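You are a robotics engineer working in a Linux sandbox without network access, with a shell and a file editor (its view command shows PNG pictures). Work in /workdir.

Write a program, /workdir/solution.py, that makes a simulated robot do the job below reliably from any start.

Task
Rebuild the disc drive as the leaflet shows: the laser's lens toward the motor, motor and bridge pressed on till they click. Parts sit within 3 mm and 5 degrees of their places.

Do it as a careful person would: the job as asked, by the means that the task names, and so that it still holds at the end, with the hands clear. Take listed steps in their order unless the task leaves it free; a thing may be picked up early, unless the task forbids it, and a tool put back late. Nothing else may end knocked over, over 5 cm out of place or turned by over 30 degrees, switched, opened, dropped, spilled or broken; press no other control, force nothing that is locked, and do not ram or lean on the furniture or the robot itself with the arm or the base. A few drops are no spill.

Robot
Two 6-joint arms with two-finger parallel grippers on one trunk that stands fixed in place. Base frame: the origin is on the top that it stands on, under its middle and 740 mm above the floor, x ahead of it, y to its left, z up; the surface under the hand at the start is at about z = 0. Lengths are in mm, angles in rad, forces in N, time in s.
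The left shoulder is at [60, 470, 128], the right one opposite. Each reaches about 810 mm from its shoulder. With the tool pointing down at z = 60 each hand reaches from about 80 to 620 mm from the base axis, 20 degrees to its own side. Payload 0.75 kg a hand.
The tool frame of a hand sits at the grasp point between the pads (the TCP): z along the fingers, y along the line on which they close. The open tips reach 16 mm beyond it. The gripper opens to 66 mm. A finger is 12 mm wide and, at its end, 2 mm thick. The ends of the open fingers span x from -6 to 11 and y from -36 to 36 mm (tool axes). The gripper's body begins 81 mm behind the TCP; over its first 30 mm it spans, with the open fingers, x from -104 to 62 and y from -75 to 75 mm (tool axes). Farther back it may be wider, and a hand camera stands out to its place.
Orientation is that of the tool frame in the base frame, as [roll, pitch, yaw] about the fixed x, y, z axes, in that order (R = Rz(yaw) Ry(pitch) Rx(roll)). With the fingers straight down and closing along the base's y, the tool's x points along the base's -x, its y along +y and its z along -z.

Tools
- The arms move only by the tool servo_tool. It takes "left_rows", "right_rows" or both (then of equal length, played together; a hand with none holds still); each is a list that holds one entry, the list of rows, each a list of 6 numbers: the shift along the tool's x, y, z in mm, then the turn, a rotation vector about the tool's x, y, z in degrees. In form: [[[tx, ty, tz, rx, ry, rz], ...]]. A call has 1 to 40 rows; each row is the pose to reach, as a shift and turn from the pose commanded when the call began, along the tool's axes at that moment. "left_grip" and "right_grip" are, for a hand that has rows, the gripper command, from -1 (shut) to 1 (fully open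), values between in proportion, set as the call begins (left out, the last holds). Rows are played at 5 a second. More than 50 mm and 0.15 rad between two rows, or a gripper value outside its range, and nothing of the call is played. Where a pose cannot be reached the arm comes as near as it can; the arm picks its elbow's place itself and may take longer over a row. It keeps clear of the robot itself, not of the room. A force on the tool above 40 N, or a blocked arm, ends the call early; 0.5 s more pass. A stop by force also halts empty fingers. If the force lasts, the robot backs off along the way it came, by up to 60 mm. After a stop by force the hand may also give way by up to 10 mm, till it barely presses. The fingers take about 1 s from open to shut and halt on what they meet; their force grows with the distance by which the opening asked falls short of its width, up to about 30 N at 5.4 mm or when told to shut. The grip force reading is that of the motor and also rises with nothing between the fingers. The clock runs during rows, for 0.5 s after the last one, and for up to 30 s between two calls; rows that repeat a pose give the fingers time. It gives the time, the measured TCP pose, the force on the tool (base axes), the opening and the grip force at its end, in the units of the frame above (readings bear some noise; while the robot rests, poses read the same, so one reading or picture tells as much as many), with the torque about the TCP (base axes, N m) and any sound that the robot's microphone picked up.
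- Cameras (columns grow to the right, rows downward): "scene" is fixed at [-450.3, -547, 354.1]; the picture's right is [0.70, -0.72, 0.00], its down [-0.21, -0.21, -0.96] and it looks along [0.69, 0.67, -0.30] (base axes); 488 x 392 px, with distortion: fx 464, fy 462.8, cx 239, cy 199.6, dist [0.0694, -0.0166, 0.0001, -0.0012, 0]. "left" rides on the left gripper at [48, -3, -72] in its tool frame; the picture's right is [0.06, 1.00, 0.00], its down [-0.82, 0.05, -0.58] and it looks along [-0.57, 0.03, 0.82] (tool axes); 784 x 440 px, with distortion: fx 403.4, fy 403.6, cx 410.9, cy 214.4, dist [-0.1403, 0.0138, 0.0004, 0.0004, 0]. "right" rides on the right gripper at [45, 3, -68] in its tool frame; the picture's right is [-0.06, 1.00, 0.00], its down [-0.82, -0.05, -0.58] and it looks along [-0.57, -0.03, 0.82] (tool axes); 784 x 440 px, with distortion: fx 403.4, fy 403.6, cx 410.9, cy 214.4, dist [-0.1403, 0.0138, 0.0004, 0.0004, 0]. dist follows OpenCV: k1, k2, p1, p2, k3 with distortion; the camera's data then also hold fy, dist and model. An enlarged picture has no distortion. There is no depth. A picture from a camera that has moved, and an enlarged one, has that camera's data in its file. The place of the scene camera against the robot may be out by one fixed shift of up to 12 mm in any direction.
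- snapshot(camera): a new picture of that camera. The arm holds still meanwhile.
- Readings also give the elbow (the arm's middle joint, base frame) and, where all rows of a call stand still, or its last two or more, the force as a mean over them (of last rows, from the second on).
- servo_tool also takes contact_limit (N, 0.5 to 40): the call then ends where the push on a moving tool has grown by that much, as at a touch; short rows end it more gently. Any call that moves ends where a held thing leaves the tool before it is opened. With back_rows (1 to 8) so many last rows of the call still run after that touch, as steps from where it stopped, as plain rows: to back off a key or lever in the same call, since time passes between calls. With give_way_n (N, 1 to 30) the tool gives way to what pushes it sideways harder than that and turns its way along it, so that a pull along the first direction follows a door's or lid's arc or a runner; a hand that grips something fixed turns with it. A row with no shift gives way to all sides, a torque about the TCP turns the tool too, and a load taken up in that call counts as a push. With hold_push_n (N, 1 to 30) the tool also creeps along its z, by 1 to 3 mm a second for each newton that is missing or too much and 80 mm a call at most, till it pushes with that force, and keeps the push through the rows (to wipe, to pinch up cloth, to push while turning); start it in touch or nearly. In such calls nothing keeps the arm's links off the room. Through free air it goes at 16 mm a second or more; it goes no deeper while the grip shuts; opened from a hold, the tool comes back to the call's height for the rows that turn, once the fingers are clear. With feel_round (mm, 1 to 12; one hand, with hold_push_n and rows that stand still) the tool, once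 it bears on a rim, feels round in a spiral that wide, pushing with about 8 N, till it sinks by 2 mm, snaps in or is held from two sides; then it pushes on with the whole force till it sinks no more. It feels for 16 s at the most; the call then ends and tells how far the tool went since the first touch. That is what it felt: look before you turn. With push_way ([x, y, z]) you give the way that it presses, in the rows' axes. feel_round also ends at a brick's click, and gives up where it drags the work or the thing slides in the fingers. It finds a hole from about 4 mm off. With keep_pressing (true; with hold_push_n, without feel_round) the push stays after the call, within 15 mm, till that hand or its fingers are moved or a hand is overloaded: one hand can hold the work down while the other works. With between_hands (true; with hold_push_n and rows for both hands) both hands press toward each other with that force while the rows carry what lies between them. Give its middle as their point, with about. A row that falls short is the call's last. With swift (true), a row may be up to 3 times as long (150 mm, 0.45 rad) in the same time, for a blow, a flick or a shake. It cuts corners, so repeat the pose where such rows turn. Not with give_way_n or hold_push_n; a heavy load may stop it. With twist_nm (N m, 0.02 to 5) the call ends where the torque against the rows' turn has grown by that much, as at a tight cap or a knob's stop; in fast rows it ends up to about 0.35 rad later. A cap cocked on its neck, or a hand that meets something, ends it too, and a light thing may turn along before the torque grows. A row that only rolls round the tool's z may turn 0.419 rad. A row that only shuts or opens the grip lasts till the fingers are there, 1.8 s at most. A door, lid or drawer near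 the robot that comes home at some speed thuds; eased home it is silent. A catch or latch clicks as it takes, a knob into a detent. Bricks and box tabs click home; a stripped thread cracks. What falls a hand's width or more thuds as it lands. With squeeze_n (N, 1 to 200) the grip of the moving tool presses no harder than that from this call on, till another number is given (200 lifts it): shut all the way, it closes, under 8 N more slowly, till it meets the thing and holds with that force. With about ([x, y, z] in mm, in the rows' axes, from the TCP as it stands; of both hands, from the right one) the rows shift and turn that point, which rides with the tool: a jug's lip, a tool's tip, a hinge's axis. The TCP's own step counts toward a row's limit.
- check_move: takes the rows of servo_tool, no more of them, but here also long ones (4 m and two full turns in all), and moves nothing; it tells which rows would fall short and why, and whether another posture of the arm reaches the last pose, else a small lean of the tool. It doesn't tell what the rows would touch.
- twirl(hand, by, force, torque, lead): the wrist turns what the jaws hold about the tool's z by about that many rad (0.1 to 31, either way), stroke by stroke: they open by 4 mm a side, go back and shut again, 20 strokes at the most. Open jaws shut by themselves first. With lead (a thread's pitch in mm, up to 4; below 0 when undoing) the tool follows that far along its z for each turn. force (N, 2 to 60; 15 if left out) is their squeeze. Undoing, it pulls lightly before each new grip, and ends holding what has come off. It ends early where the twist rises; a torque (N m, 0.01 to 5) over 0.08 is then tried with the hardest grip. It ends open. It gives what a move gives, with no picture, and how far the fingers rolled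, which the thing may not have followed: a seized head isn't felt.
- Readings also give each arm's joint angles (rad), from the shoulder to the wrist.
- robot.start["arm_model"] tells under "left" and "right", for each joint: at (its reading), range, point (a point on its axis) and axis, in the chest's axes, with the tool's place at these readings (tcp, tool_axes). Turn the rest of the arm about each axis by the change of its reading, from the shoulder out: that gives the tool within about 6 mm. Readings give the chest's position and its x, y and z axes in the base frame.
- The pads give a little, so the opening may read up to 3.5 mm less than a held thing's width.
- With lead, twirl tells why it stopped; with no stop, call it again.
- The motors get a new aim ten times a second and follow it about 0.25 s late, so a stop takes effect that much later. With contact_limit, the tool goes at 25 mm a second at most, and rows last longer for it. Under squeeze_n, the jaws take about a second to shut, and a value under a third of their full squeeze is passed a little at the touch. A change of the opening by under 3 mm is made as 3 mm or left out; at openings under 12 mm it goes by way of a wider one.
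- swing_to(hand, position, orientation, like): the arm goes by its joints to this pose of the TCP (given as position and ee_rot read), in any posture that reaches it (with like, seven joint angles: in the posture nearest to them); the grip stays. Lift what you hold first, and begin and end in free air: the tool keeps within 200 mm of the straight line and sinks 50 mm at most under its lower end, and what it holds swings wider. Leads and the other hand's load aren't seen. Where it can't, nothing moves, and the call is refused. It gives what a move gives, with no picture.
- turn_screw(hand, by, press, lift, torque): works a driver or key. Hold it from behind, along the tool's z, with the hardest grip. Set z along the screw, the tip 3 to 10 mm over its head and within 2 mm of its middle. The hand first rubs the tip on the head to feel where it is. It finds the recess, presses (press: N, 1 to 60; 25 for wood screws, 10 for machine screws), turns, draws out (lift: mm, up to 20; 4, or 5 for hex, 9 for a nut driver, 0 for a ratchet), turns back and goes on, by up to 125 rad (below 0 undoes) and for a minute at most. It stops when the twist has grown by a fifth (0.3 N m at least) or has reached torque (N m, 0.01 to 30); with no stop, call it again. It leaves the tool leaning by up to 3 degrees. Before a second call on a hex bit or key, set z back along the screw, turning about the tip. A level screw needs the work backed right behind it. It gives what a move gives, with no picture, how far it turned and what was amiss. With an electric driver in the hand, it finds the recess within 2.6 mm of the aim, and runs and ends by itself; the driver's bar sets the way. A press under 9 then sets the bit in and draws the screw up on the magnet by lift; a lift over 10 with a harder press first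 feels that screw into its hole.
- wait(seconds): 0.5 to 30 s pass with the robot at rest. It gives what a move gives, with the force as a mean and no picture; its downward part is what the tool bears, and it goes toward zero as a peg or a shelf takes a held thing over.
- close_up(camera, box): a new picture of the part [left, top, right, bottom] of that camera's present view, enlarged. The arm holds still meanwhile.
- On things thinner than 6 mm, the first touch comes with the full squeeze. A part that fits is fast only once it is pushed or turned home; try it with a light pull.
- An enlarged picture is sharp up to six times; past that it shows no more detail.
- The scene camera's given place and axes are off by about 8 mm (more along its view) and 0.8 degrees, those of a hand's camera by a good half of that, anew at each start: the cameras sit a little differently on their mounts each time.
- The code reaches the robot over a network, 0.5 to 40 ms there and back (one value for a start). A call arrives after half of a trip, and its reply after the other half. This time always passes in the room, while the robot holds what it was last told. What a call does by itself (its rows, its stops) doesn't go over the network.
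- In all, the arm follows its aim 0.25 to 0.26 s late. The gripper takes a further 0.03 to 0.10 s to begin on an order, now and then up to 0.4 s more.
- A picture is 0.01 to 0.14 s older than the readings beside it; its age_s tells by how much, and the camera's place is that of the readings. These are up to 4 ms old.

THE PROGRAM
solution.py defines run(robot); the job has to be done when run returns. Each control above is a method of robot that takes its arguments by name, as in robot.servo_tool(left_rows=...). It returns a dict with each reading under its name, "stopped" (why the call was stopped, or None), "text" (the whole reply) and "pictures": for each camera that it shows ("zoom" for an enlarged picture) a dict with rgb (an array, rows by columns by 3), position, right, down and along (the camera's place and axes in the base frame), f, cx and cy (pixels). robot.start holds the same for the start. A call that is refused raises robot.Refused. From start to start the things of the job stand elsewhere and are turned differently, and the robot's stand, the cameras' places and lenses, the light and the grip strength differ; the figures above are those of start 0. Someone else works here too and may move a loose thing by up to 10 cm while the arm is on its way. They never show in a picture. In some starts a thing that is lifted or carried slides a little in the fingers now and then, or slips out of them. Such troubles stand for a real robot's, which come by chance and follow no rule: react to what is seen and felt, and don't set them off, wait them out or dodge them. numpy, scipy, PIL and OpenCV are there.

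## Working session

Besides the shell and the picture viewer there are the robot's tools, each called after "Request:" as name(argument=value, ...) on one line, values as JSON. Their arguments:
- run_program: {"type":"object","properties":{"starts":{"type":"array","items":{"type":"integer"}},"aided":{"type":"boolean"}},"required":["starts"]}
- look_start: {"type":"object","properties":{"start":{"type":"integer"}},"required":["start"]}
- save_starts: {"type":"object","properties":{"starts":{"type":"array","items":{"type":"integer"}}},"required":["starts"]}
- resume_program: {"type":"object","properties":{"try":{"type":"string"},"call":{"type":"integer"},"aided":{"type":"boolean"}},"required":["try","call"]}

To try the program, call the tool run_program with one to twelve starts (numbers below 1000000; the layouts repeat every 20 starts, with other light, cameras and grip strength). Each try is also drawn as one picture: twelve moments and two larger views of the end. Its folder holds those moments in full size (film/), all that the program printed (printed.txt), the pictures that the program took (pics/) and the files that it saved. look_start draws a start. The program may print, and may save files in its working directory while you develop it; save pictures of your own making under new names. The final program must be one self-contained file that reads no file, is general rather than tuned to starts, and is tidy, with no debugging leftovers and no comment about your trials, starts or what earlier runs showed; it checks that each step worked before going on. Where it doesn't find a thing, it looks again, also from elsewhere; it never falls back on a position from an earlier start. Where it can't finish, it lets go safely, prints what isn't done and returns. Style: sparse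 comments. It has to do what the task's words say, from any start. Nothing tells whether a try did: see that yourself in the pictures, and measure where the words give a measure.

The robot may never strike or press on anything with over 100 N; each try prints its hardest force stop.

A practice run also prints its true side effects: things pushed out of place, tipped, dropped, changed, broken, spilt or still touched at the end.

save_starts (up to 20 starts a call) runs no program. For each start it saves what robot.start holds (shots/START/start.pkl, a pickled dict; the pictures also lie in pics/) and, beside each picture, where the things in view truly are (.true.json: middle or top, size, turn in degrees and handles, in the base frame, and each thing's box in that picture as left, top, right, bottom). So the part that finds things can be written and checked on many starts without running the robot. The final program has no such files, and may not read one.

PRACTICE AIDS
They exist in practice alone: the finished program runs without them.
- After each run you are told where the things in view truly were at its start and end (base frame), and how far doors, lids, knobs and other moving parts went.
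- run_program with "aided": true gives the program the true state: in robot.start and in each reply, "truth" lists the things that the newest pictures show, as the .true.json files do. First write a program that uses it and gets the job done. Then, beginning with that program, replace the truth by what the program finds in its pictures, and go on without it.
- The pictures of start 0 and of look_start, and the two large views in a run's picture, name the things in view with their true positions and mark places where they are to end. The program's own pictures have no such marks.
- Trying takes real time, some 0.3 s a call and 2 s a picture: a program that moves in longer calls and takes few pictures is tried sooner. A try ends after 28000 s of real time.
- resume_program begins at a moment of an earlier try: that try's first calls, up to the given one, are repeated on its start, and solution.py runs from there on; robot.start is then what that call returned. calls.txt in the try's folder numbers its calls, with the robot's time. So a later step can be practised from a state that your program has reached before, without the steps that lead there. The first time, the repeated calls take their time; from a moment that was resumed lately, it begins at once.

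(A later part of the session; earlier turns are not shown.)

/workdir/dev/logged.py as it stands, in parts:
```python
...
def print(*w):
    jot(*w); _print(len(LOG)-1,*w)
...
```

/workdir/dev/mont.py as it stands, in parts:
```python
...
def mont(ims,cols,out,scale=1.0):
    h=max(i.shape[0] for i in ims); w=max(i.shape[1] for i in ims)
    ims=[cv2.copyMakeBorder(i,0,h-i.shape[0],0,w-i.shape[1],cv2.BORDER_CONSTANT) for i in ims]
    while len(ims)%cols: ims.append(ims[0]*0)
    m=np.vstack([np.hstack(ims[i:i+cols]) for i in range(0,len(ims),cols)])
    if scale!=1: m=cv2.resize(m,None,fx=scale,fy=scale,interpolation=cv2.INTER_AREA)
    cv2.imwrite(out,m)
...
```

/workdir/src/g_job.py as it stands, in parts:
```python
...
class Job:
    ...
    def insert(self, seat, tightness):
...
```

Request:
run_program(starts=[2014,2022,2024,2025,2028,2031,2036,2037,2039,2020,2033,2027])

```text
start 2014: the program ran to its end; ended at 669 s after 462 calls; force stops 0; side effects: none; picture: runs/029_start2014/film.png
truly, at the start (base frame, mm): rubber damper middle [164.0, 147.0, 14.0], turned 178.0 degrees; rubber damper middle [188.0, -283.0, 14.0], turned -26.0 degrees; rubber damper middle [114.0, -217.0, 14.0], turned 10.0 degrees; rubber damper middle [99.0, -260.0, 14.0], turned -36.0 degrees; laser deck middle [175.0, 258.0, 22.0], turned -90.0 degrees; laser block middle [374.0, -268.0, 16.0], turned 140.0 degrees; large gear middle [357.0, -107.0, 17.0], turned 122.0 degrees; small gear middle [217.0, -140.0, 17.0], turned 140.0 degrees; disc clamp middle [81.0, 237.0, 19.0], turned 105.0 degrees; spindle motor middle [229.0, -265.0, 18.0], turned -127.0 degrees; clamp bridge middle [310.0, 248.0, 22.0], turned -90.0 degrees; drive chassis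 middle [225.0, 28.0, 34.0], turned -90.0 degrees; drive board middle [225.0, 28.0, 8.0], turned -90.0 degrees; drive leaflet middle [492.0, 28.0, 133.0], turned -90.0 degrees
truly, at the end (base frame, mm): rubber damper middle [273.0, 31.0, 17.0], turned -23.0 degrees; rubber damper middle [177.0, 31.0, 17.0], turned -19.0 degrees; laser deck middle [225.0, 51.0, 28.0], turned -90.0 degrees; laser block middle [250.0, 50.0, 34.0], turned -90.0 degrees; large gear middle [180.0, -17.0, 20.0], turned 75.0 degrees; small gear middle [210.0, -17.0, 20.0], turned 148.0 degrees; disc clamp middle [206.0, 50.0, 59.0], turned 164.0 degrees; clamp bridge middle [206.0, 29.0, 56.0], turned -90.0 degrees; yellow cloth middle [299.0, -464.0, 26.0], its own corners [[300.0, -482.0, 1.0], [291.0, -358.0, 1.0], [277.0, -543.0, 15.0], [320.0, -577.0, 1.0]], 20% lying open; red power plug middle [240.0, -650.0, 7.0], turned -90.0 degrees; drive leaflet middle [492.0, 28.0, 133.0], turned -90.0 degrees; drive chassis middle [226.0, 29.0, 34.0], turned -90.0 degrees; drive board middle [225.0, 28.0, 8.0], turned -90.0 degrees
the drive is rebuilt

start 2022: the program ran to its end; ended at 746 s after 406 calls; force stops 0; side effects: none; picture: runs/029_start2022/film.png
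truly, at the start (base frame, mm): rubber damper middle [277.0, -227.0, 14.0], turned 87.0 degrees; rubber damper middle [279.0, -299.0, 14.0], turned -10.0 degrees; rubber damper middle [34.0, -181.0, 6.0], turned -155.0 degrees; rubber damper middle [94.0, -266.0, 14.0], turned 46.0 degrees; laser deck middle [175.0, 258.0, 22.0], turned -90.0 degrees; laser block middle [209.0, -131.0, 16.0], turned 41.0 degrees; large gear middle [311.0, -167.0, 17.0], turned -90.0 degrees; small gear middle [272.0, -264.0, 17.0], turned 176.0 degrees; disc clamp middle [220.0, 153.0, 19.0], turned -48.0 degrees; spindle motor middle [318.0, -220.0, 18.0], turned 172.0 degrees; clamp bridge middle [310.0, 248.0, 22.0], turned -90.0 degrees; drive leaflet middle [492.0, 28.0, 133.0], turned -90.0 degrees; drive chassis middle [225.0, 28.0, 34.0], turned -90.0 degrees; drive board middle [225.0, 28.0, 8.0], turned -90.0 degrees; yellow cloth middle [299.0, -463.0, 26.0], its own corners [[300.0, -481.0, 1.0], [291.0, -358.0, 1.0], [277.0, -543.0, 15.0], [320.0, -577.0, 1.0]], 20% lying open
truly, at the end (base frame, mm): rubber damper middle [177.0, 30.0, 17.0], turned 8.0 degrees; laser deck middle [225.0, 51.0, 28.0], turned -90.0 degrees; laser block middle [250.0, 51.0, 34.0], turned -90.0 degrees; large gear middle [179.0, -18.0, 20.0], turned -119.0 degrees; small gear middle [209.0, -18.0, 20.0], turned -166.0 degrees; disc clamp middle [205.0, 51.0, 59.0], turned 11.0 degrees; spindle motor middle [205.0, 51.0, 37.0], turned -164.0 degrees; clamp bridge middle [205.0, 29.0, 56.0], turned -90.0 degrees; yellow cloth middle [299.0, -463.0, 26.0], its own corners [[300.0, -481.0, 1.0], [291.0, -358.0, 1.0], [277.0, -543.0, 15.0], [320.0, -577.0, 1.0]], 20% lying open; drive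 leaflet middle [492.0, 28.0, 133.0], turned -90.0 degrees; drive chassis middle [225.0, 29.0, 34.0], turned -90.0 degrees; drive board middle [225.0, 28.0, 8.0], turned -90.0 degrees
trouble: the laser block is not where it was seen
the drive is rebuilt

start 2024: the program ran to its end; ended at 658 s after 413 calls; force stops 0; side effects: none; picture: runs/029_start2024/film.png
truly, at the start (base frame, mm): rubber damper middle [225.0, -153.0, 14.0], turned 62.0 degrees; rubber damper middle [162.0, -194.0, 14.0], turned 1.0 degrees; rubber damper middle [146.0, -275.0, 14.0], turned -154.0 degrees; rubber damper middle [175.0, -350.0, 14.0], turned 138.0 degrees; laser deck middle [225.0, 208.0, 22.0], turned -90.0 degrees; laser block middle [265.0, -316.0, 16.0], turned 33.0 degrees; large gear middle [356.0, -222.0, 17.0], turned 100.0 degrees; small gear middle [412.0, -321.0, 17.0], turned -8.0 degrees; disc clamp middle [200.0, 145.0, 19.0], turned 66.0 degrees; spindle motor middle [149.0, -156.0, 18.0], turned -54.0 degrees; clamp bridge middle [360.0, 198.0, 22.0], turned -90.0 degrees; drive chassis middle [275.0, -22.0, 34.0], turned -90.0 degrees; drive board middle [275.0, -22.0, 8.0], turned -90.0 degrees; drive leaflet middle [541.0, -65.0, 133.0], turned -91.0 degrees; yellow cloth middle [349.0, -513.0, 26.0], its own corners [[350.0, -531.0, 1.0], [341.0, -408.0, 1.0], [327.0, -593.0, 15.0], [370.0, -627.0, 1.0]], 20% lying open
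truly, at the end (base frame, mm): rubber damper middle [227.0, 21.0, 17.0], turned 19.0 degrees; rubber damper middle [227.0, -19.0, 17.0], turned 157.0 degrees; laser deck middle [276.0, 1.0, 28.0], turned -90.0 degrees; laser block middle [301.0, 2.0, 34.0], turned -90.0 degrees; large gear middle [229.0, -67.0, 20.0], turned 98.0 degrees; disc clamp middle [256.0, 1.0, 59.0], turned 125.0 degrees; clamp bridge middle [255.0, -21.0, 56.0], turned -90.0 degrees; yellow cloth middle [349.0, -513.0, 26.0], its own corners [[350.0, -531.0, 1.0], [341.0, -408.0, 1.0], [327.0, -593.0, 15.0], [370.0, -627.0, 1.0]], 20% lying open; red power plug middle [290.0, -700.0, 7.0], turned -90.0 degrees; drive chassis middle [275.0, -21.0, 34.0], turned -90.0 degrees; drive board middle [275.0, -22.0, 8.0], turned -90.0 degrees
the drive is rebuilt

start 2025: the program ran to its end; ended at 680 s after 418 calls; force stops 0; side effects: none; picture: runs/029_start2025/film.png
truly, at the start (base frame, mm): rubber damper middle [206.0, -180.0, 14.0], turned -67.0 degrees; rubber damper middle [355.0, -267.0, 14.0], turned 23.0 degrees; rubber damper middle [96.0, -231.0, 14.0], turned 92.0 degrees; rubber damper middle [38.0, -242.0, 6.0], turned -176.0 degrees; laser deck middle [175.0, 258.0, 22.0], turned -90.0 degrees; laser block middle [315.0, -291.0, 16.0], turned -52.0 degrees; large gear middle [352.0, 36.0, 17.0], turned -152.0 degrees; small gear middle [136.0, -107.0, 17.0], turned 137.0 degrees; disc clamp middle [98.0, 159.0, 19.0], turned -45.0 degrees; spindle motor middle [88.0, -132.0, 18.0], turned -177.0 degrees; clamp bridge middle [310.0, 248.0, 22.0], turned -90.0 degrees; drive chassis middle [225.0, 28.0, 34.0], turned -90.0 degrees; drive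 board middle [225.0, 28.0, 8.0], turned -90.0 degrees; drive leaflet middle [493.0, 106.0, 133.0], turned -90.0 degrees
truly, at the end (base frame, mm): rubber damper middle [272.0, 30.0, 17.0], turned 22.0 degrees; rubber damper middle [177.0, 71.0, 17.0], turned 96.0 degrees; rubber damper middle [176.0, 30.0, 17.0], turned -173.0 degrees; laser deck middle [225.0, 50.0, 28.0], turned -90.0 degrees; laser block middle [250.0, 50.0, 34.0], turned -91.0 degrees; large gear middle [179.0, -18.0, 20.0], turned -163.0 degrees; small gear middle [210.0, -17.0, 20.0], turned 130.0 degrees; disc clamp middle [204.0, 50.0, 59.0], turned -4.0 degrees; spindle motor middle [205.0, 50.0, 37.0], turned -148.0 degrees; clamp bridge middle [205.0, 29.0, 56.0], turned -90.0 degrees; yellow cloth middle [299.0, -463.0, 26.0], its own corners [[300.0, -481.0, 1.0], [291.0, -358.0, 1.0], [277.0, -543.0, 15.0], [320.0, -577.0, 1.0]], 20% lying open; drive leaflet middle [493.0, 106.0, 133.0], turned -90.0 degrees; red power plug middle [240.0, -650.0, 7.0], turned -90.0 degrees; drive chassis middle [225.0, 29.0, 34.0], turned -90.0 degrees; drive board middle [225.0, 28.0, 8.0], turned -90.0 degrees
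the drive is rebuilt

start 2028: the program ran to its end; ended at 678 s after 372 calls; force stops 0; side effects: none; picture: runs/029_start2028/film.png
truly, at the start (base frame, mm): rubber damper middle [312.0, -309.0, 14.0], turned -80.0 degrees; rubber damper middle [166.0, -106.0, 6.0], turned 125.0 degrees; rubber damper middle [69.0, -216.0, 6.0], turned 66.0 degrees; rubber damper middle [248.0, -274.0, 14.0], turned 85.0 degrees; laser deck middle [275.0, 258.0, 22.0], turned -90.0 degrees; laser block middle [427.0, -293.0, 16.0], turned -23.0 degrees; large gear middle [430.0, -179.0, 17.0], turned -166.0 degrees; small gear middle [323.0, -243.0, 17.0], turned -144.0 degrees; disc clamp middle [302.0, 332.0, 19.0], turned 54.0 degrees; spindle motor middle [366.0, -255.0, 18.0], turned 1.0 degrees; clamp bridge middle [410.0, 248.0, 22.0], turned -90.0 degrees; drive chassis middle [325.0, 28.0, 34.0], turned -90.0 degrees; drive board middle [325.0, 28.0, 8.0], turned -90.0 degrees; drive leaflet middle [592.0, 28.0, 133.0], turned -90.0 degrees; yellow cloth middle [399.0, -464.0, 26.0], its own corners [[400.0, -482.0, 1.0], [391.0, -358.0, 1.0], [377.0, -543.0, 15.0], [420.0, -577.0, 1.0]], 20% lying open
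truly, at the end (base frame, mm): rubber damper middle [372.0, 30.0, 17.0], turned -84.0 degrees; rubber damper middle [276.0, 30.0, 17.0], turned 66.0 degrees; rubber damper middle [277.0, 71.0, 17.0], turned 92.0 degrees; laser deck middle [324.0, 51.0, 28.0], turned -90.0 degrees; laser block middle [349.0, 51.0, 34.0], turned -90.0 degrees; large gear middle [279.0, -17.0, 20.0], turned 176.0 degrees; small gear middle [309.0, -18.0, 20.0], turned -122.0 degrees; disc clamp middle [305.0, 51.0, 59.0], turned 69.0 degrees; spindle motor middle [304.0, 51.0, 37.0], turned 14.0 degrees; clamp bridge middle [305.0, 28.0, 56.0], turned -90.0 degrees; yellow cloth middle [399.0, -464.0, 26.0], its own corners [[400.0, -482.0, 1.0], [391.0, -358.0, 1.0], [377.0, -543.0, 15.0], [420.0, -577.0, 1.0]], 20% lying open; red power plug middle [340.0, -650.0, 7.0], turned -90.0 degrees; drive chassis middle [325.0, 29.0, 34.0], turned -90.0 degrees; drive board middle [325.0, 28.0, 8.0], turned -90.0 degrees; drive leaflet middle [592.0, 28.0, 133.0], turned -90.0 degrees
the drive is rebuilt

start 2031: the program ran to its end; ended at 646 s after 384 calls; force stops 0; side effects: none; picture: runs/029_start2031/film.png
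truly, at the start (base frame, mm): rubber damper middle [303.0, -231.0, 14.0], turned -56.0 degrees; rubber damper middle [176.0, -134.0, 14.0], turned 116.0 degrees; rubber damper middle [-4.0, -182.0, 6.0], turned -51.0 degrees; rubber damper middle [27.0, -257.0, 6.0], turned -98.0 degrees; laser deck middle [175.0, 258.0, 22.0], turned -90.0 degrees; laser block middle [369.0, -200.0, 16.0], turned -105.0 degrees; large gear middle [284.0, -170.0, 17.0], turned -148.0 degrees; small gear middle [172.0, -210.0, 17.0], turned -153.0 degrees; disc clamp middle [206.0, 199.0, 19.0], turned -103.0 degrees; spindle motor middle [220.0, -206.0, 18.0], turned 135.0 degrees; clamp bridge middle [310.0, 248.0, 22.0], turned -90.0 degrees; drive leaflet middle [492.0, 28.0, 133.0], turned -90.0 degrees; drive chassis middle [225.0, 28.0, 34.0], turned -90.0 degrees; drive board middle [225.0, 28.0, 8.0], turned -90.0 degrees
truly, at the end (base frame, mm): rubber damper middle [177.0, 70.0, 17.0], turned -63.0 degrees; rubber damper middle [273.0, 30.0, 17.0], turned -57.0 degrees; rubber damper middle [177.0, 29.0, 17.0], turned -112.0 degrees; laser deck middle [226.0, 50.0, 28.0], turned -90.0 degrees; laser block middle [251.0, 51.0, 34.0], turned -90.0 degrees; large gear middle [179.0, -18.0, 20.0], turned -177.0 degrees; small gear middle [209.0, -19.0, 20.0], turned -146.0 degrees; disc clamp middle [205.0, 51.0, 59.0], turned -51.0 degrees; spindle motor middle [206.0, 50.0, 37.0], turned 151.0 degrees; clamp bridge middle [205.0, 28.0, 56.0], turned -90.0 degrees; yellow cloth middle [299.0, -464.0, 26.0], its own corners [[300.0, -482.0, 1.0], [291.0, -358.0, 1.0], [277.0, -543.0, 15.0], [320.0, -577.0, 1.0]], 20% lying open; drive leaflet middle [492.0, 28.0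, 133.0], turned -90.0 degrees; drive board middle [225.0, 28.0, 8.0], turned -90.0 degrees; drive chassis middle [225.0, 28.0, 34.0], turned -90.0 degrees
the drive is rebuilt

start 2036: the program ran to its end; ended at 625 s after 471 calls; force stops 0; side effects: none; picture: runs/029_start2036/film.png
truly, at the start (base frame, mm): rubber damper middle [136.0, -193.0, 14.0], turned 32.0 degrees; rubber damper middle [178.0, -157.0, 14.0], turned -168.0 degrees; rubber damper middle [127.0, -267.0, 14.0], turned 118.0 degrees; rubber damper middle [116.0, -347.0, 6.0], turned 109.0 degrees; laser deck middle [225.0, 208.0, 22.0], turned -90.0 degrees; laser block middle [306.0, -312.0, 16.0], turned 95.0 degrees; large gear middle [277.0, -191.0, 17.0], turned 101.0 degrees; small gear middle [251.0, -309.0, 17.0], turned -6.0 degrees; disc clamp middle [152.0, 132.0, 19.0], turned 50.0 degrees; spindle motor middle [364.0, -319.0, 18.0], turned -18.0 degrees; clamp bridge middle [360.0, 198.0, 22.0], turned -90.0 degrees; drive chassis middle [275.0, -22.0, 34.0], turned -90.0 degrees; drive board middle [275.0, -22.0, 8.0], turned -90.0 degrees; drive leaflet middle [541.0, 10.0, 133.0], turned -90.0 degrees; yellow cloth middle [349.0, -514.0, 26.0], its own corners [[350.0, -532.0, 1.0], [341.0, -408.0, 1.0], [327.0, -593.0, 15.0], [370.0, -627.0, 1.0]], 20% lying open
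truly, at the end (base frame, mm): rubber damper middle [227.0, 19.0, 17.0], turned 53.0 degrees; rubber damper middle [227.0, -20.0, 17.0], turned 128.0 degrees; laser deck middle [275.0, 0.0, 28.0], turned -90.0 degrees; laser block middle [301.0, 0.0, 34.0], turned -90.0 degrees; large gear middle [229.0, -69.0, 20.0], turned 87.0 degrees; small gear middle [260.0, -69.0, 20.0], turned 13.0 degrees; disc clamp middle [255.0, 0.0, 59.0], turned 114.0 degrees; spindle motor middle [255.0, 0.0, 37.0], turned 8.0 degrees; clamp bridge middle [255.0, -22.0, 56.0], turned -90.0 degrees; yellow cloth middle [349.0, -514.0, 26.0], its own corners [[350.0, -532.0, 1.0], [341.0, -408.0, 1.0], [327.0, -593.0, 15.0], [370.0, -627.0, 1.0]], 20% lying open; red power plug middle [290.0, -700.0, 7.0], turned -90.0 degrees; drive leaflet middle [541.0, 10.0, 133.0], turned -90.0 degrees; drive board middle [275.0, -22.0, 8.0], turned -90.0 degrees; drive chassis middle [275.0, -22.0, 34.0], turned -90.0 degrees
trouble: the damper is not where it was seen
trouble: the damper is not where it was seen
the drive is rebuilt

start 2037: the program ran to its end; ended at 680 s after 428 calls; force stops 0; side effects: none; picture: runs/029_start2037/film.png
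truly, at the start (base frame, mm): rubber damper middle [221.0, -225.0, 14.0], turned 148.0 degrees; rubber damper middle [400.0, -245.0, 14.0], turned -106.0 degrees; rubber damper middle [61.0, -258.0, 6.0], turned -51.0 degrees; rubber damper middle [101.0, -286.0, 6.0], turned -133.0 degrees; laser deck middle [225.0, 208.0, 22.0], turned -90.0 degrees; laser block middle [254.0, -290.0, 16.0], turned 92.0 degrees; large gear middle [332.0, -214.0, 17.0], turned 4.0 degrees; small gear middle [320.0, -307.0, 17.0], turned -142.0 degrees; disc clamp middle [198.0, 142.0, 19.0], turned 2.0 degrees; spindle motor middle [394.0, -294.0, 18.0], turned -132.0 degrees; clamp bridge middle [360.0, 198.0, 22.0], turned -90.0 degrees; drive chassis middle [275.0, -22.0, 34.0], turned -90.0 degrees; drive board middle [275.0, -22.0, 8.0], turned -90.0 degrees; drive leaflet middle [545.0, -20.0, 133.0], turned -90.0 degrees; yellow cloth middle [349.0, -514.0, 26.0], its own corners [[350.0, -532.0, 1.0], [341.0, -408.0, 1.0], [327.0, -593.0, 15.0], [370.0, -627.0, 1.0]], 20% lying open
truly, at the end (base frame, mm): rubber damper middle [228.0, -20.0, 17.0], turned -52.0 degrees; laser deck middle [276.0, 1.0, 28.0], turned -90.0 degrees; laser block middle [301.0, 2.0, 34.0], turned -90.0 degrees; large gear middle [230.0, -67.0, 20.0], turned -3.0 degrees; disc clamp middle [255.0, 1.0, 59.0], turned 63.0 degrees; clamp bridge middle [256.0, -21.0, 56.0], turned -90.0 degrees; yellow cloth middle [349.0, -514.0, 26.0], its own corners [[350.0, -532.0, 1.0], [341.0, -408.0, 1.0], [327.0, -593.0, 15.0], [370.0, -627.0, 1.0]], 20% lying open; red power plug middle [290.0, -700.0, 7.0], turned -90.0 degrees; drive chassis middle [276.0, -21.0, 34.0], turned -90.0 degrees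; drive board middle [275.0, -22.0, 8.0], turned -90.0 degrees; drive leaflet middle [545.0, -20.0, 133.0], turned -90.0 degrees
the drive is rebuilt

start 2039: the program ran to its end; ended at 735 s after 458 calls; force stops 0; side effects: none; picture: runs/029_start2039/film.png
truly, at the start (base frame, mm): rubber damper middle [256.0, -208.0, 14.0], turned -171.0 degrees; rubber damper middle [299.0, -170.0, 14.0], turned 102.0 degrees; rubber damper middle [147.0, -227.0, 6.0], turned -155.0 degrees; rubber damper middle [196.0, -326.0, 6.0], turned -83.0 degrees; laser deck middle [275.0, 258.0, 22.0], turned -90.0 degrees; large gear middle [441.0, 37.0, 17.0], turned 69.0 degrees; small gear middle [283.0, -257.0, 17.0], turned -81.0 degrees; disc clamp middle [307.0, 166.0, 19.0], turned -110.0 degrees; spindle motor middle [363.0, -223.0, 18.0], turned -177.0 degrees; clamp bridge middle [410.0, 248.0, 22.0], turned -90.0 degrees; drive chassis middle [325.0, 28.0, 34.0], turned -90.0 degrees; drive board middle [325.0, 28.0, 8.0], turned -90.0 degrees; drive leaflet middle [592.0, 28.0, 133.0], turned -90.0 degrees; yellow cloth middle [399.0, -463.0, 26.0], its own corners [[400.0, -481.0, 1.0], [391.0, -358.0, 1.0], [377.0, -543.0, 15.0], [420.0, -577.0, 1.0]], 20% lying open
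truly, at the end (base frame, mm): rubber damper middle [277.0, 71.0, 17.0], turned -178.0 degrees; rubber damper middle [277.0, 31.0, 17.0], turned -99.0 degrees; laser deck middle [326.0, 51.0, 28.0], turned -90.0 degrees; laser block middle [351.0, 52.0, 34.0], turned -91.0 degrees; large gear middle [280.0, -17.0, 20.0], turned 53.0 degrees; small gear middle [310.0, -17.0, 20.0], turned -77.0 degrees; disc clamp middle [306.0, 52.0, 59.0], turned -95.0 degrees; spindle motor middle [306.0, 51.0, 37.0], turned -164.0 degrees; clamp bridge middle [305.0, 29.0, 56.0], turned -90.0 degrees; yellow cloth middle [399.0, -463.0, 26.0], its own corners [[400.0, -481.0, 1.0], [391.0, -358.0, 1.0], [377.0, -543.0, 15.0], [420.0, -577.0, 1.0]], 20% lying open; red power plug middle [340.0, -650.0, 7.0], turned -90.0 degrees; drive chassis middle [325.0, 29.0, 34.0], turned -90.0 degrees; drive board middle [325.0, 28.0, 8.0], turned -90.0 degrees; drive leaflet middle [592.0, 28.0, 133.0], turned -90.0 degrees
trouble: the small gear is not where it was seen
the drive is rebuilt

start 2020: the program ran to its end; ended at 714 s after 538 calls; force stops 0; side effects: none; picture: runs/029_start2020/film.png
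truly, at the start (base frame, mm): rubber damper middle [259.0, -247.0, 14.0], turned 83.0 degrees; rubber damper middle [389.0, -226.0, 7.0], turned -83.0 degrees; rubber damper middle [132.0, -186.0, 14.0], turned 75.0 degrees; rubber damper middle [32.0, -327.0, 6.0], turned -173.0 degrees; laser deck middle [175.0, 258.0, 22.0], turned -90.0 degrees; laser block middle [164.0, -288.0, 16.0], turned 39.0 degrees; large gear middle [324.0, -106.0, 17.0], turned -45.0 degrees; small gear middle [335.0, -244.0, 17.0], turned 28.0 degrees; disc clamp middle [182.0, 341.0, 19.0], turned 160.0 degrees; spindle motor middle [217.0, -131.0, 18.0], turned -120.0 degrees; clamp bridge middle [310.0, 248.0, 22.0], turned -90.0 degrees; drive leaflet middle [492.0, 28.0, 133.0], turned -90.0 degrees; drive chassis middle [225.0, 28.0, 34.0], turned -90.0 degrees; drive board middle [225.0, 28.0, 8.0], turned -90.0 degrees; yellow cloth middle [299.0, -463.0, 26.0], its own corners [[300.0, -481.0, 1.0], [291.0, -358.0, 1.0], [277.0, -543.0, 15.0], [320.0, -577.0, 1.0]], 20% lying open
truly, at the end (base frame, mm): rubber damper middle [177.0, 70.0, 17.0], turned 78.0 degrees; rubber damper middle [177.0, 30.0, 17.0], turned -100.0 degrees; rubber damper middle [274.0, 31.0, 17.0], turned -112.0 degrees; laser deck middle [225.0, 51.0, 28.0], turned -90.0 degrees; laser block middle [250.0, 52.0, 34.0], turned -90.0 degrees; large gear middle [179.0, -17.0, 20.0], turned -65.0 degrees; small gear middle [209.0, -17.0, 20.0], turned 57.0 degrees; disc clamp middle [206.0, 51.0, 59.0], turned -155.0 degrees; spindle motor middle [205.0, 51.0, 37.0], turned -123.0 degrees; clamp bridge middle [205.0, 29.0, 56.0], turned -90.0 degrees; yellow cloth middle [299.0, -463.0, 26.0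], its own corners [[300.0, -481.0, 1.0], [291.0, -358.0, 1.0], [277.0, -543.0, 15.0], [320.0, -577.0, 1.0]], 20% lying open; red power plug middle [240.0, -650.0, 7.0], turned -90.0 degrees; drive leaflet middle [492.0, 28.0, 133.0], turned -90.0 degrees; drive chassis middle [225.0, 29.0, 34.0], turned -90.0 degrees; drive board middle [225.0, 28.0, 8.0], turned -90.0 degrees
trouble: the damper is not where it was seen
the drive is rebuilt

start 2033: the program ran to its end; ended at 742 s after 494 calls; force stops 0; side effects: none; picture: runs/029_start2033/film.png
truly, at the start (base frame, mm): rubber damper middle [251.0, -202.0, 14.0], turned -74.0 degrees; rubber damper middle [133.0, -168.0, 14.0], turned -68.0 degrees; rubber damper middle [169.0, -234.0, 14.0], turned 12.0 degrees; rubber damper middle [150.0, -322.0, 14.0], turned 146.0 degrees; laser deck middle [225.0, 208.0, 22.0], turned -90.0 degrees; laser block middle [224.0, -352.0, 16.0], turned -72.0 degrees; large gear middle [410.0, -110.0, 17.0], turned 167.0 degrees; small gear middle [321.0, -318.0, 17.0], turned 75.0 degrees; disc clamp middle [174.0, 148.0, 19.0], turned -71.0 degrees; spindle motor middle [443.0, -285.0, 13.0], turned -85.0 degrees; clamp bridge middle [360.0, 198.0, 22.0], turned -90.0 degrees; drive chassis middle [275.0, -22.0, 34.0], turned -90.0 degrees; drive board middle [275.0, -22.0, 8.0], turned -90.0 degrees; drive leaflet middle [549.0, -32.0, 133.0], turned -91.0 degrees; yellow cloth middle [349.0, -514.0, 26.0], its own corners [[350.0, -532.0, 1.0], [341.0, -408.0, 1.0], [327.0, -593.0, 15.0], [370.0, -627.0, 1.0]], 20% lying open
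truly, at the end (base frame, mm): rubber damper middle [227.0, 19.0, 17.0], turned -70.0 degrees; rubber damper middle [227.0, -21.0, 17.0], turned 109.0 degrees; laser deck middle [275.0, -1.0, 28.0], turned -90.0 degrees; laser block middle [301.0, -1.0, 34.0], turned -90.0 degrees; large gear middle [229.0, -69.0, 20.0], turned 119.0 degrees; small gear middle [260.0, -69.0, 20.0], turned 121.0 degrees; disc clamp middle [256.0, 0.0, 59.0], turned -13.0 degrees; clamp bridge middle [255.0, -23.0, 56.0], turned -90.0 degrees; yellow cloth middle [349.0, -514.0, 26.0], its own corners [[350.0, -532.0, 1.0], [341.0, -408.0, 1.0], [327.0, -593.0, 15.0], [370.0, -627.0, 1.0]], 20% lying open; red power plug middle [290.0, -700.0, 7.0], turned -90.0 degrees; drive board middle [275.0, -22.0, 8.0], turned -90.0 degrees; drive chassis middle [275.0, -23.0, 34.0], turned -90.0 degrees
the drive is rebuilt

start 2027: the program ran to its end; ended at 716 s after 457 calls; force stops 0; side effects: none; picture: runs/029_start2027/film.png
truly, at the start (base frame, mm): rubber damper middle [370.0, -240.0, 14.0], turned -180.0 degrees; rubber damper middle [160.0, -295.0, 14.0], turned 17.0 degrees; rubber damper middle [103.0, -204.0, 14.0], turned 163.0 degrees; rubber damper middle [115.0, -301.0, 14.0], turned -161.0 degrees; laser deck middle [175.0, 258.0, 22.0], turned -90.0 degrees; laser block middle [69.0, -131.0, 14.0], turned -141.0 degrees; large gear middle [329.0, -154.0, 17.0], turned 144.0 degrees; small gear middle [336.0, -245.0, 17.0], turned 110.0 degrees; disc clamp middle [373.0, 309.0, 19.0], turned -94.0 degrees; spindle motor middle [299.0, -320.0, 15.0], turned 156.0 degrees; clamp bridge middle [310.0, 248.0, 22.0], turned -90.0 degrees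; drive leaflet middle [496.0, -43.0, 133.0], turned -91.0 degrees; drive chassis middle [225.0, 28.0, 34.0], turned -90.0 degrees; drive board middle [225.0, 28.0, 8.0], turned -90.0 degrees; yellow cloth middle [299.0, -463.0, 26.0], its own corners [[300.0, -481.0, 1.0], [291.0, -358.0, 1.0], [277.0, -543.0, 15.0], [320.0, -577.0, 1.0]], 20% lying open
truly, at the end (base frame, mm): rubber damper middle [273.0, 29.0, 17.0], turned 18.0 degrees; rubber damper middle [177.0, 29.0, 17.0], turned -113.0 degrees; laser deck middle [225.0, 50.0, 28.0], turned -90.0 degrees; laser block middle [250.0, 50.0, 34.0], turned -90.0 degrees; large gear middle [179.0, -18.0, 20.0], turned 126.0 degrees; disc clamp middle [205.0, 50.0, 59.0], turned -93.0 degrees; clamp bridge middle [205.0, 28.0, 56.0], turned -90.0 degrees; yellow cloth middle [299.0, -463.0, 25.0], its own corners [[300.0, -481.0, 1.0], [291.0, -358.0, 1.0], [276.0, -542.0, 15.0], [320.0, -577.0, 1.0]], 20% lying open; red power plug middle [240.0, -650.0, 7.0], turned -90.0 degrees; drive board middle [225.0, 28.0, 8.0], turned -90.0 degrees; drive chassis middle [225.0, 28.0, 34.0], turned -90.0 degrees; drive leaflet middle [496.0, -43.0, 133.0], turned -91.0 degrees
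trouble: the laser block does not sit right
the drive is rebuilt
```

```bash
cd /workdir; ls runs/029_start2027 runs/029_start2027/film; head -5 runs/029_start2027/calls.txt | cut -c1-300; grep -ciE "snap|click" runs/029_start*/calls.txt; ls dev; cp solution.py dev/old/final_029.py; rm -rf dev/old/src_029; cp -r src dev/old/src_029
```

```text
runs/029_start2027:
calls.txt
film
film.png
pics
printed.txt
solution.py

runs/029_start2027/film:
00_0s.png
01_34s.png
02_88s.png
03_122s.png
04_154s.png
05_196s.png
06_244s.png
07_304s.png
08_376s.png
09_467s.png
10_579s.png
11_716s.png
1 3.1 s servo_tool
2 6.5 s servo_tool
3 6.5 s snapshot
4 9.2 s check_move
5 12.3 s servo_tool
runs/029_start2014/calls.txt:88
runs/029_start2020/calls.txt:88
runs/029_start2022/calls.txt:95
runs/029_start2024/calls.txt:86
runs/029_start2025/calls.txt:86
runs/029_start2027/calls.txt:93
runs/029_start2028/calls.txt:86
runs/029_start2031/calls.txt:83
runs/029_start2033/calls.txt:96
runs/029_start2036/calls.txt:84
runs/029_start2037/calls.txt:94
runs/029_start2039/calls.txt:102
base.py
build.py
bundle.py
ch_fit.pkl
ch_init.pkl
cm.py
cmds.py
collect.py
data.py
deckv.pkl
e1.py
e2.py
ed.py
fing3.pkl
fit_deck.py
kin.py
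lagfit.py
las.pkl
logged.py
mk_x.py
mont.py
nv.py
old
p.sh
parts.pkl
refit.py
replay.py
rp.py
self.pkl
st.py
stiff.py
survey.py
t1.py
t2.py
t3.py
t4.py
t_1026.py
t_1026b.py
t_1026c.py
t_148.py
t_149.py
t_149b.py
t_arm.py
t_arm2.py
t_base.py
t_br.py
t_bv.py
t_c.py
t_cast.py
t_cast2.py
t_cast3.py
t_chk.py
t_deck.py
t_deck2.py
t_fall.py
t_fall2.py
t_fall3.py
t_fall4.py
t_first.py
t_g.py
t_g1.py
t_g2.py
t_g3.py
t_gb.py
t_h1.py
t_hop.py
t_i.py
t_ins.py
t_las.py
t_las2.py
t_leaf.py
t_ov.py
t_p1.py
t_plan.py
t_q.py
t_s1.py
t_see.py
t_see2.py
t_self.py
t_self2.py
t_self3.py
t_self4.py
t_seq.py
t_sit.py
t_stats.py
t_thru.py
t_v.py
trace.py
v1.pkl
views.pkl
views_old.pkl
x_feel.py
```

View /workdir/runs/029_start2027/film.png

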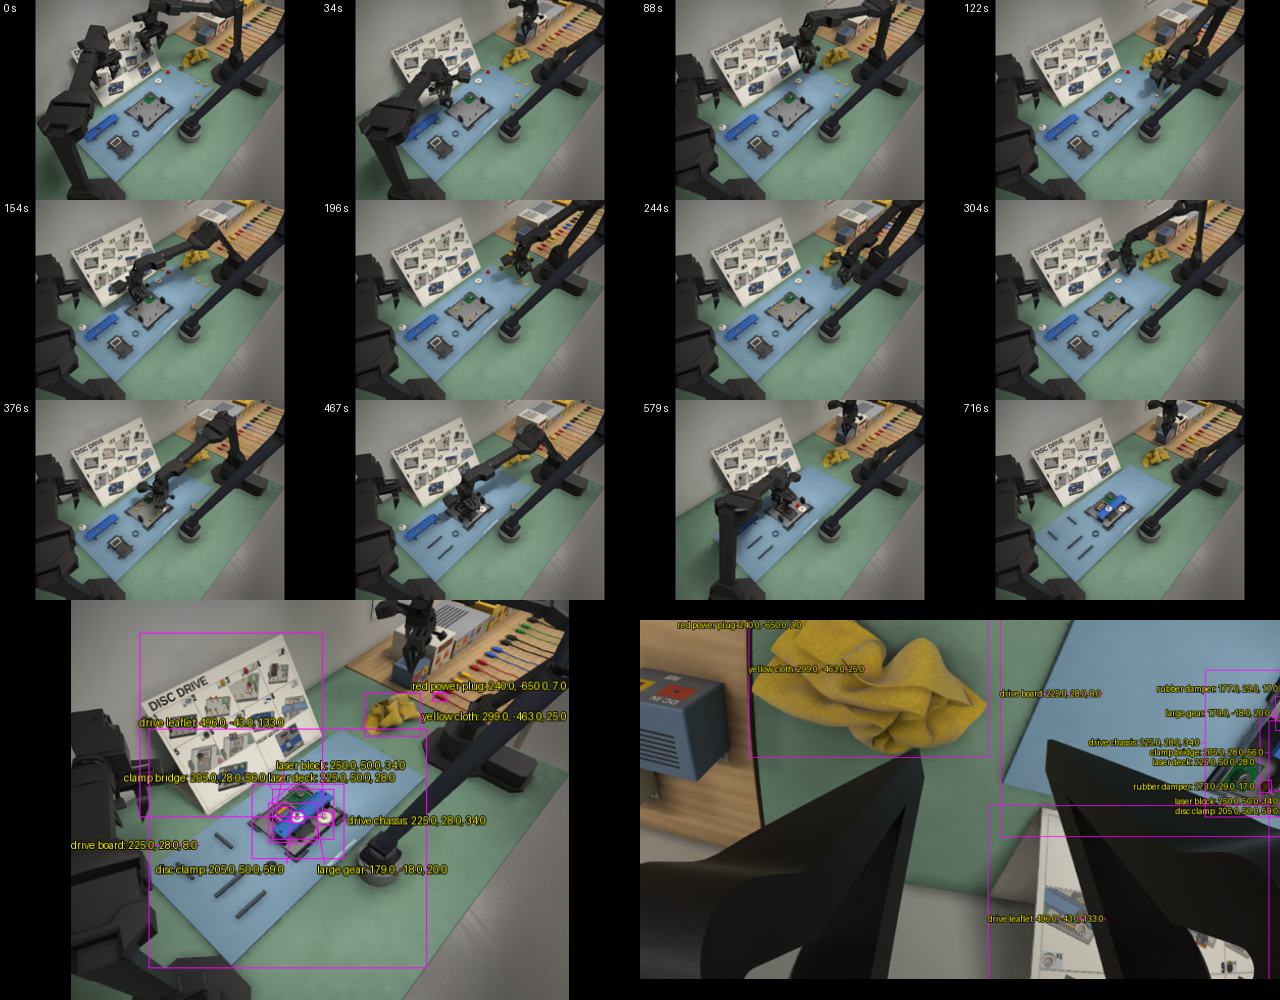

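```bash
cd /workdir; cat dev/mont.py; for r in runs/029_start*; do echo -n "$r: "; ls $r/pics | grep png | python3 -c "
import sys,itertools
n=[l.strip()[:-4].split('_') for l in sys.stdin]
print(' '.join('%s:%s-%s'%(k[0],g[0][0],g[-1][0]) for k,g in ((k,list(g)) for k,g in itertools.groupby(n,key=lambda a:a[1]))))"; done
```

```text
import sys,cv2,numpy as np
def mont(ims,cols,out,scale=1.0):
    h=max(i.shape[0] for i in ims); w=max(i.shape[1] for i in ims)
    ims=[cv2.copyMakeBorder(i,0,h-i.shape[0],0,w-i.shape[1],cv2.BORDER_CONSTANT) for i in ims]
    while len(ims)%cols: ims.append(ims[0]*0)
    m=np.vstack([np.hstack(ims[i:i+cols]) for i in range(0,len(ims),cols)])
    if scale!=1: m=cv2.resize(m,None,fx=scale,fy=scale,interpolation=cv2.INTER_AREA)
    cv2.imwrite(out,m)
if __name__=='__main__':
    import glob
    run,cols,scale=sys.argv[1],int(sys.argv[2]),float(sys.argv[3])
    ims=[]
    for n in sys.argv[4:]:
        f=glob.glob(f'runs/{run}*/pics/{int(n):03d}_*.png')[0]
        im=cv2.imread(f); cv2.putText(im,n,(5,25),0,0.8,(0,255,255),2); ims.append(im)
    mont(ims,cols,'view/a.png',scale)
runs/029_start2014: l:000-000 r:000-000 s:000-000 l:004-022 r:028-045 l:055-084 r:091-331 l:341-362 r:369-426 l:434-501
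runs/029_start2020: l:000-000 r:000-000 s:000-000 l:004-021 r:028-311 l:325-347 r:353-509 l:515-574
runs/029_start2022: l:000-000 r:000-000 s:000-000 l:004-024 r:030-045 l:051-058 r:065-273 l:281-300 r:306-363 l:369-439
runs/029_start2024: l:000-000 r:000-000 s:000-000 l:004-018 r:024-285 l:291-320 r:326-382 l:389-450
runs/029_start2025: l:000-000 r:000-000 s:000-000 l:004-023 r:029-222 l:230-297 r:309-370 l:376-456
runs/029_start2027: l:000-000 r:000-000 s:000-000 l:004-022 r:028-279 l:293-320 r:326-388 l:395-498
runs/029_start2028: l:000-000 r:000-000 s:000-000 l:004-024 r:031-050 l:056-056 r:065-244 l:250-269 r:276-354 l:361-411
runs/029_start2031: l:000-000 r:000-000 s:000-000 l:004-022 r:029-240 l:253-280 r:286-353 l:360-420
runs/029_start2033: l:000-000 r:000-000 s:000-000 l:004-022 r:029-262 l:267-285 r:294-455 l:461-531
runs/029_start2036: l:000-000 r:000-000 s:000-000 l:004-025 r:032-053 l:059-059 r:066-360 l:365-386 r:392-442 l:449-511
runs/029_start2037: l:000-000 r:000-000 s:000-000 l:004-018 r:024-290 l:296-317 r:323-400 l:408-467
runs/029_start2039: l:000-000 r:000-000 s:000-000 l:004-025 r:032-050 l:056-056 r:063-277 l:284-336 r:342-428 l:435-499
```

```bash
cd /workdir; cat > dev/t_029.py <<'E'
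import cv2,glob,sys
sys.path.insert(0,'dev')
from mont import mont
A={2014:331,2020:311,2022:273,2024:285,2025:222,2027:279,2028:244,2031:240,2033:262,2036:360,2037:290,2039:277}
B={2014:426,2020:509,2022:363,2024:382,2025:370,2027:388,2028:354,2031:353,2033:455,2036:442,2037:400,2039:428}
for name,D in (('a',A),('b',B)):
    ims=[]
    for s,n in D.items():
        im=cv2.imread(glob.glob(f'runs/029_start{s}/pics/{n:03d}_*.png')[0]); cv2.putText(im,str(s),(5,30),0,1,(0,255,255),2); ims.append(im)
    mont(ims,3,f'view/{name}.png',0.75)
E
python3 dev/t_029.py
```

```text
(no output)
```

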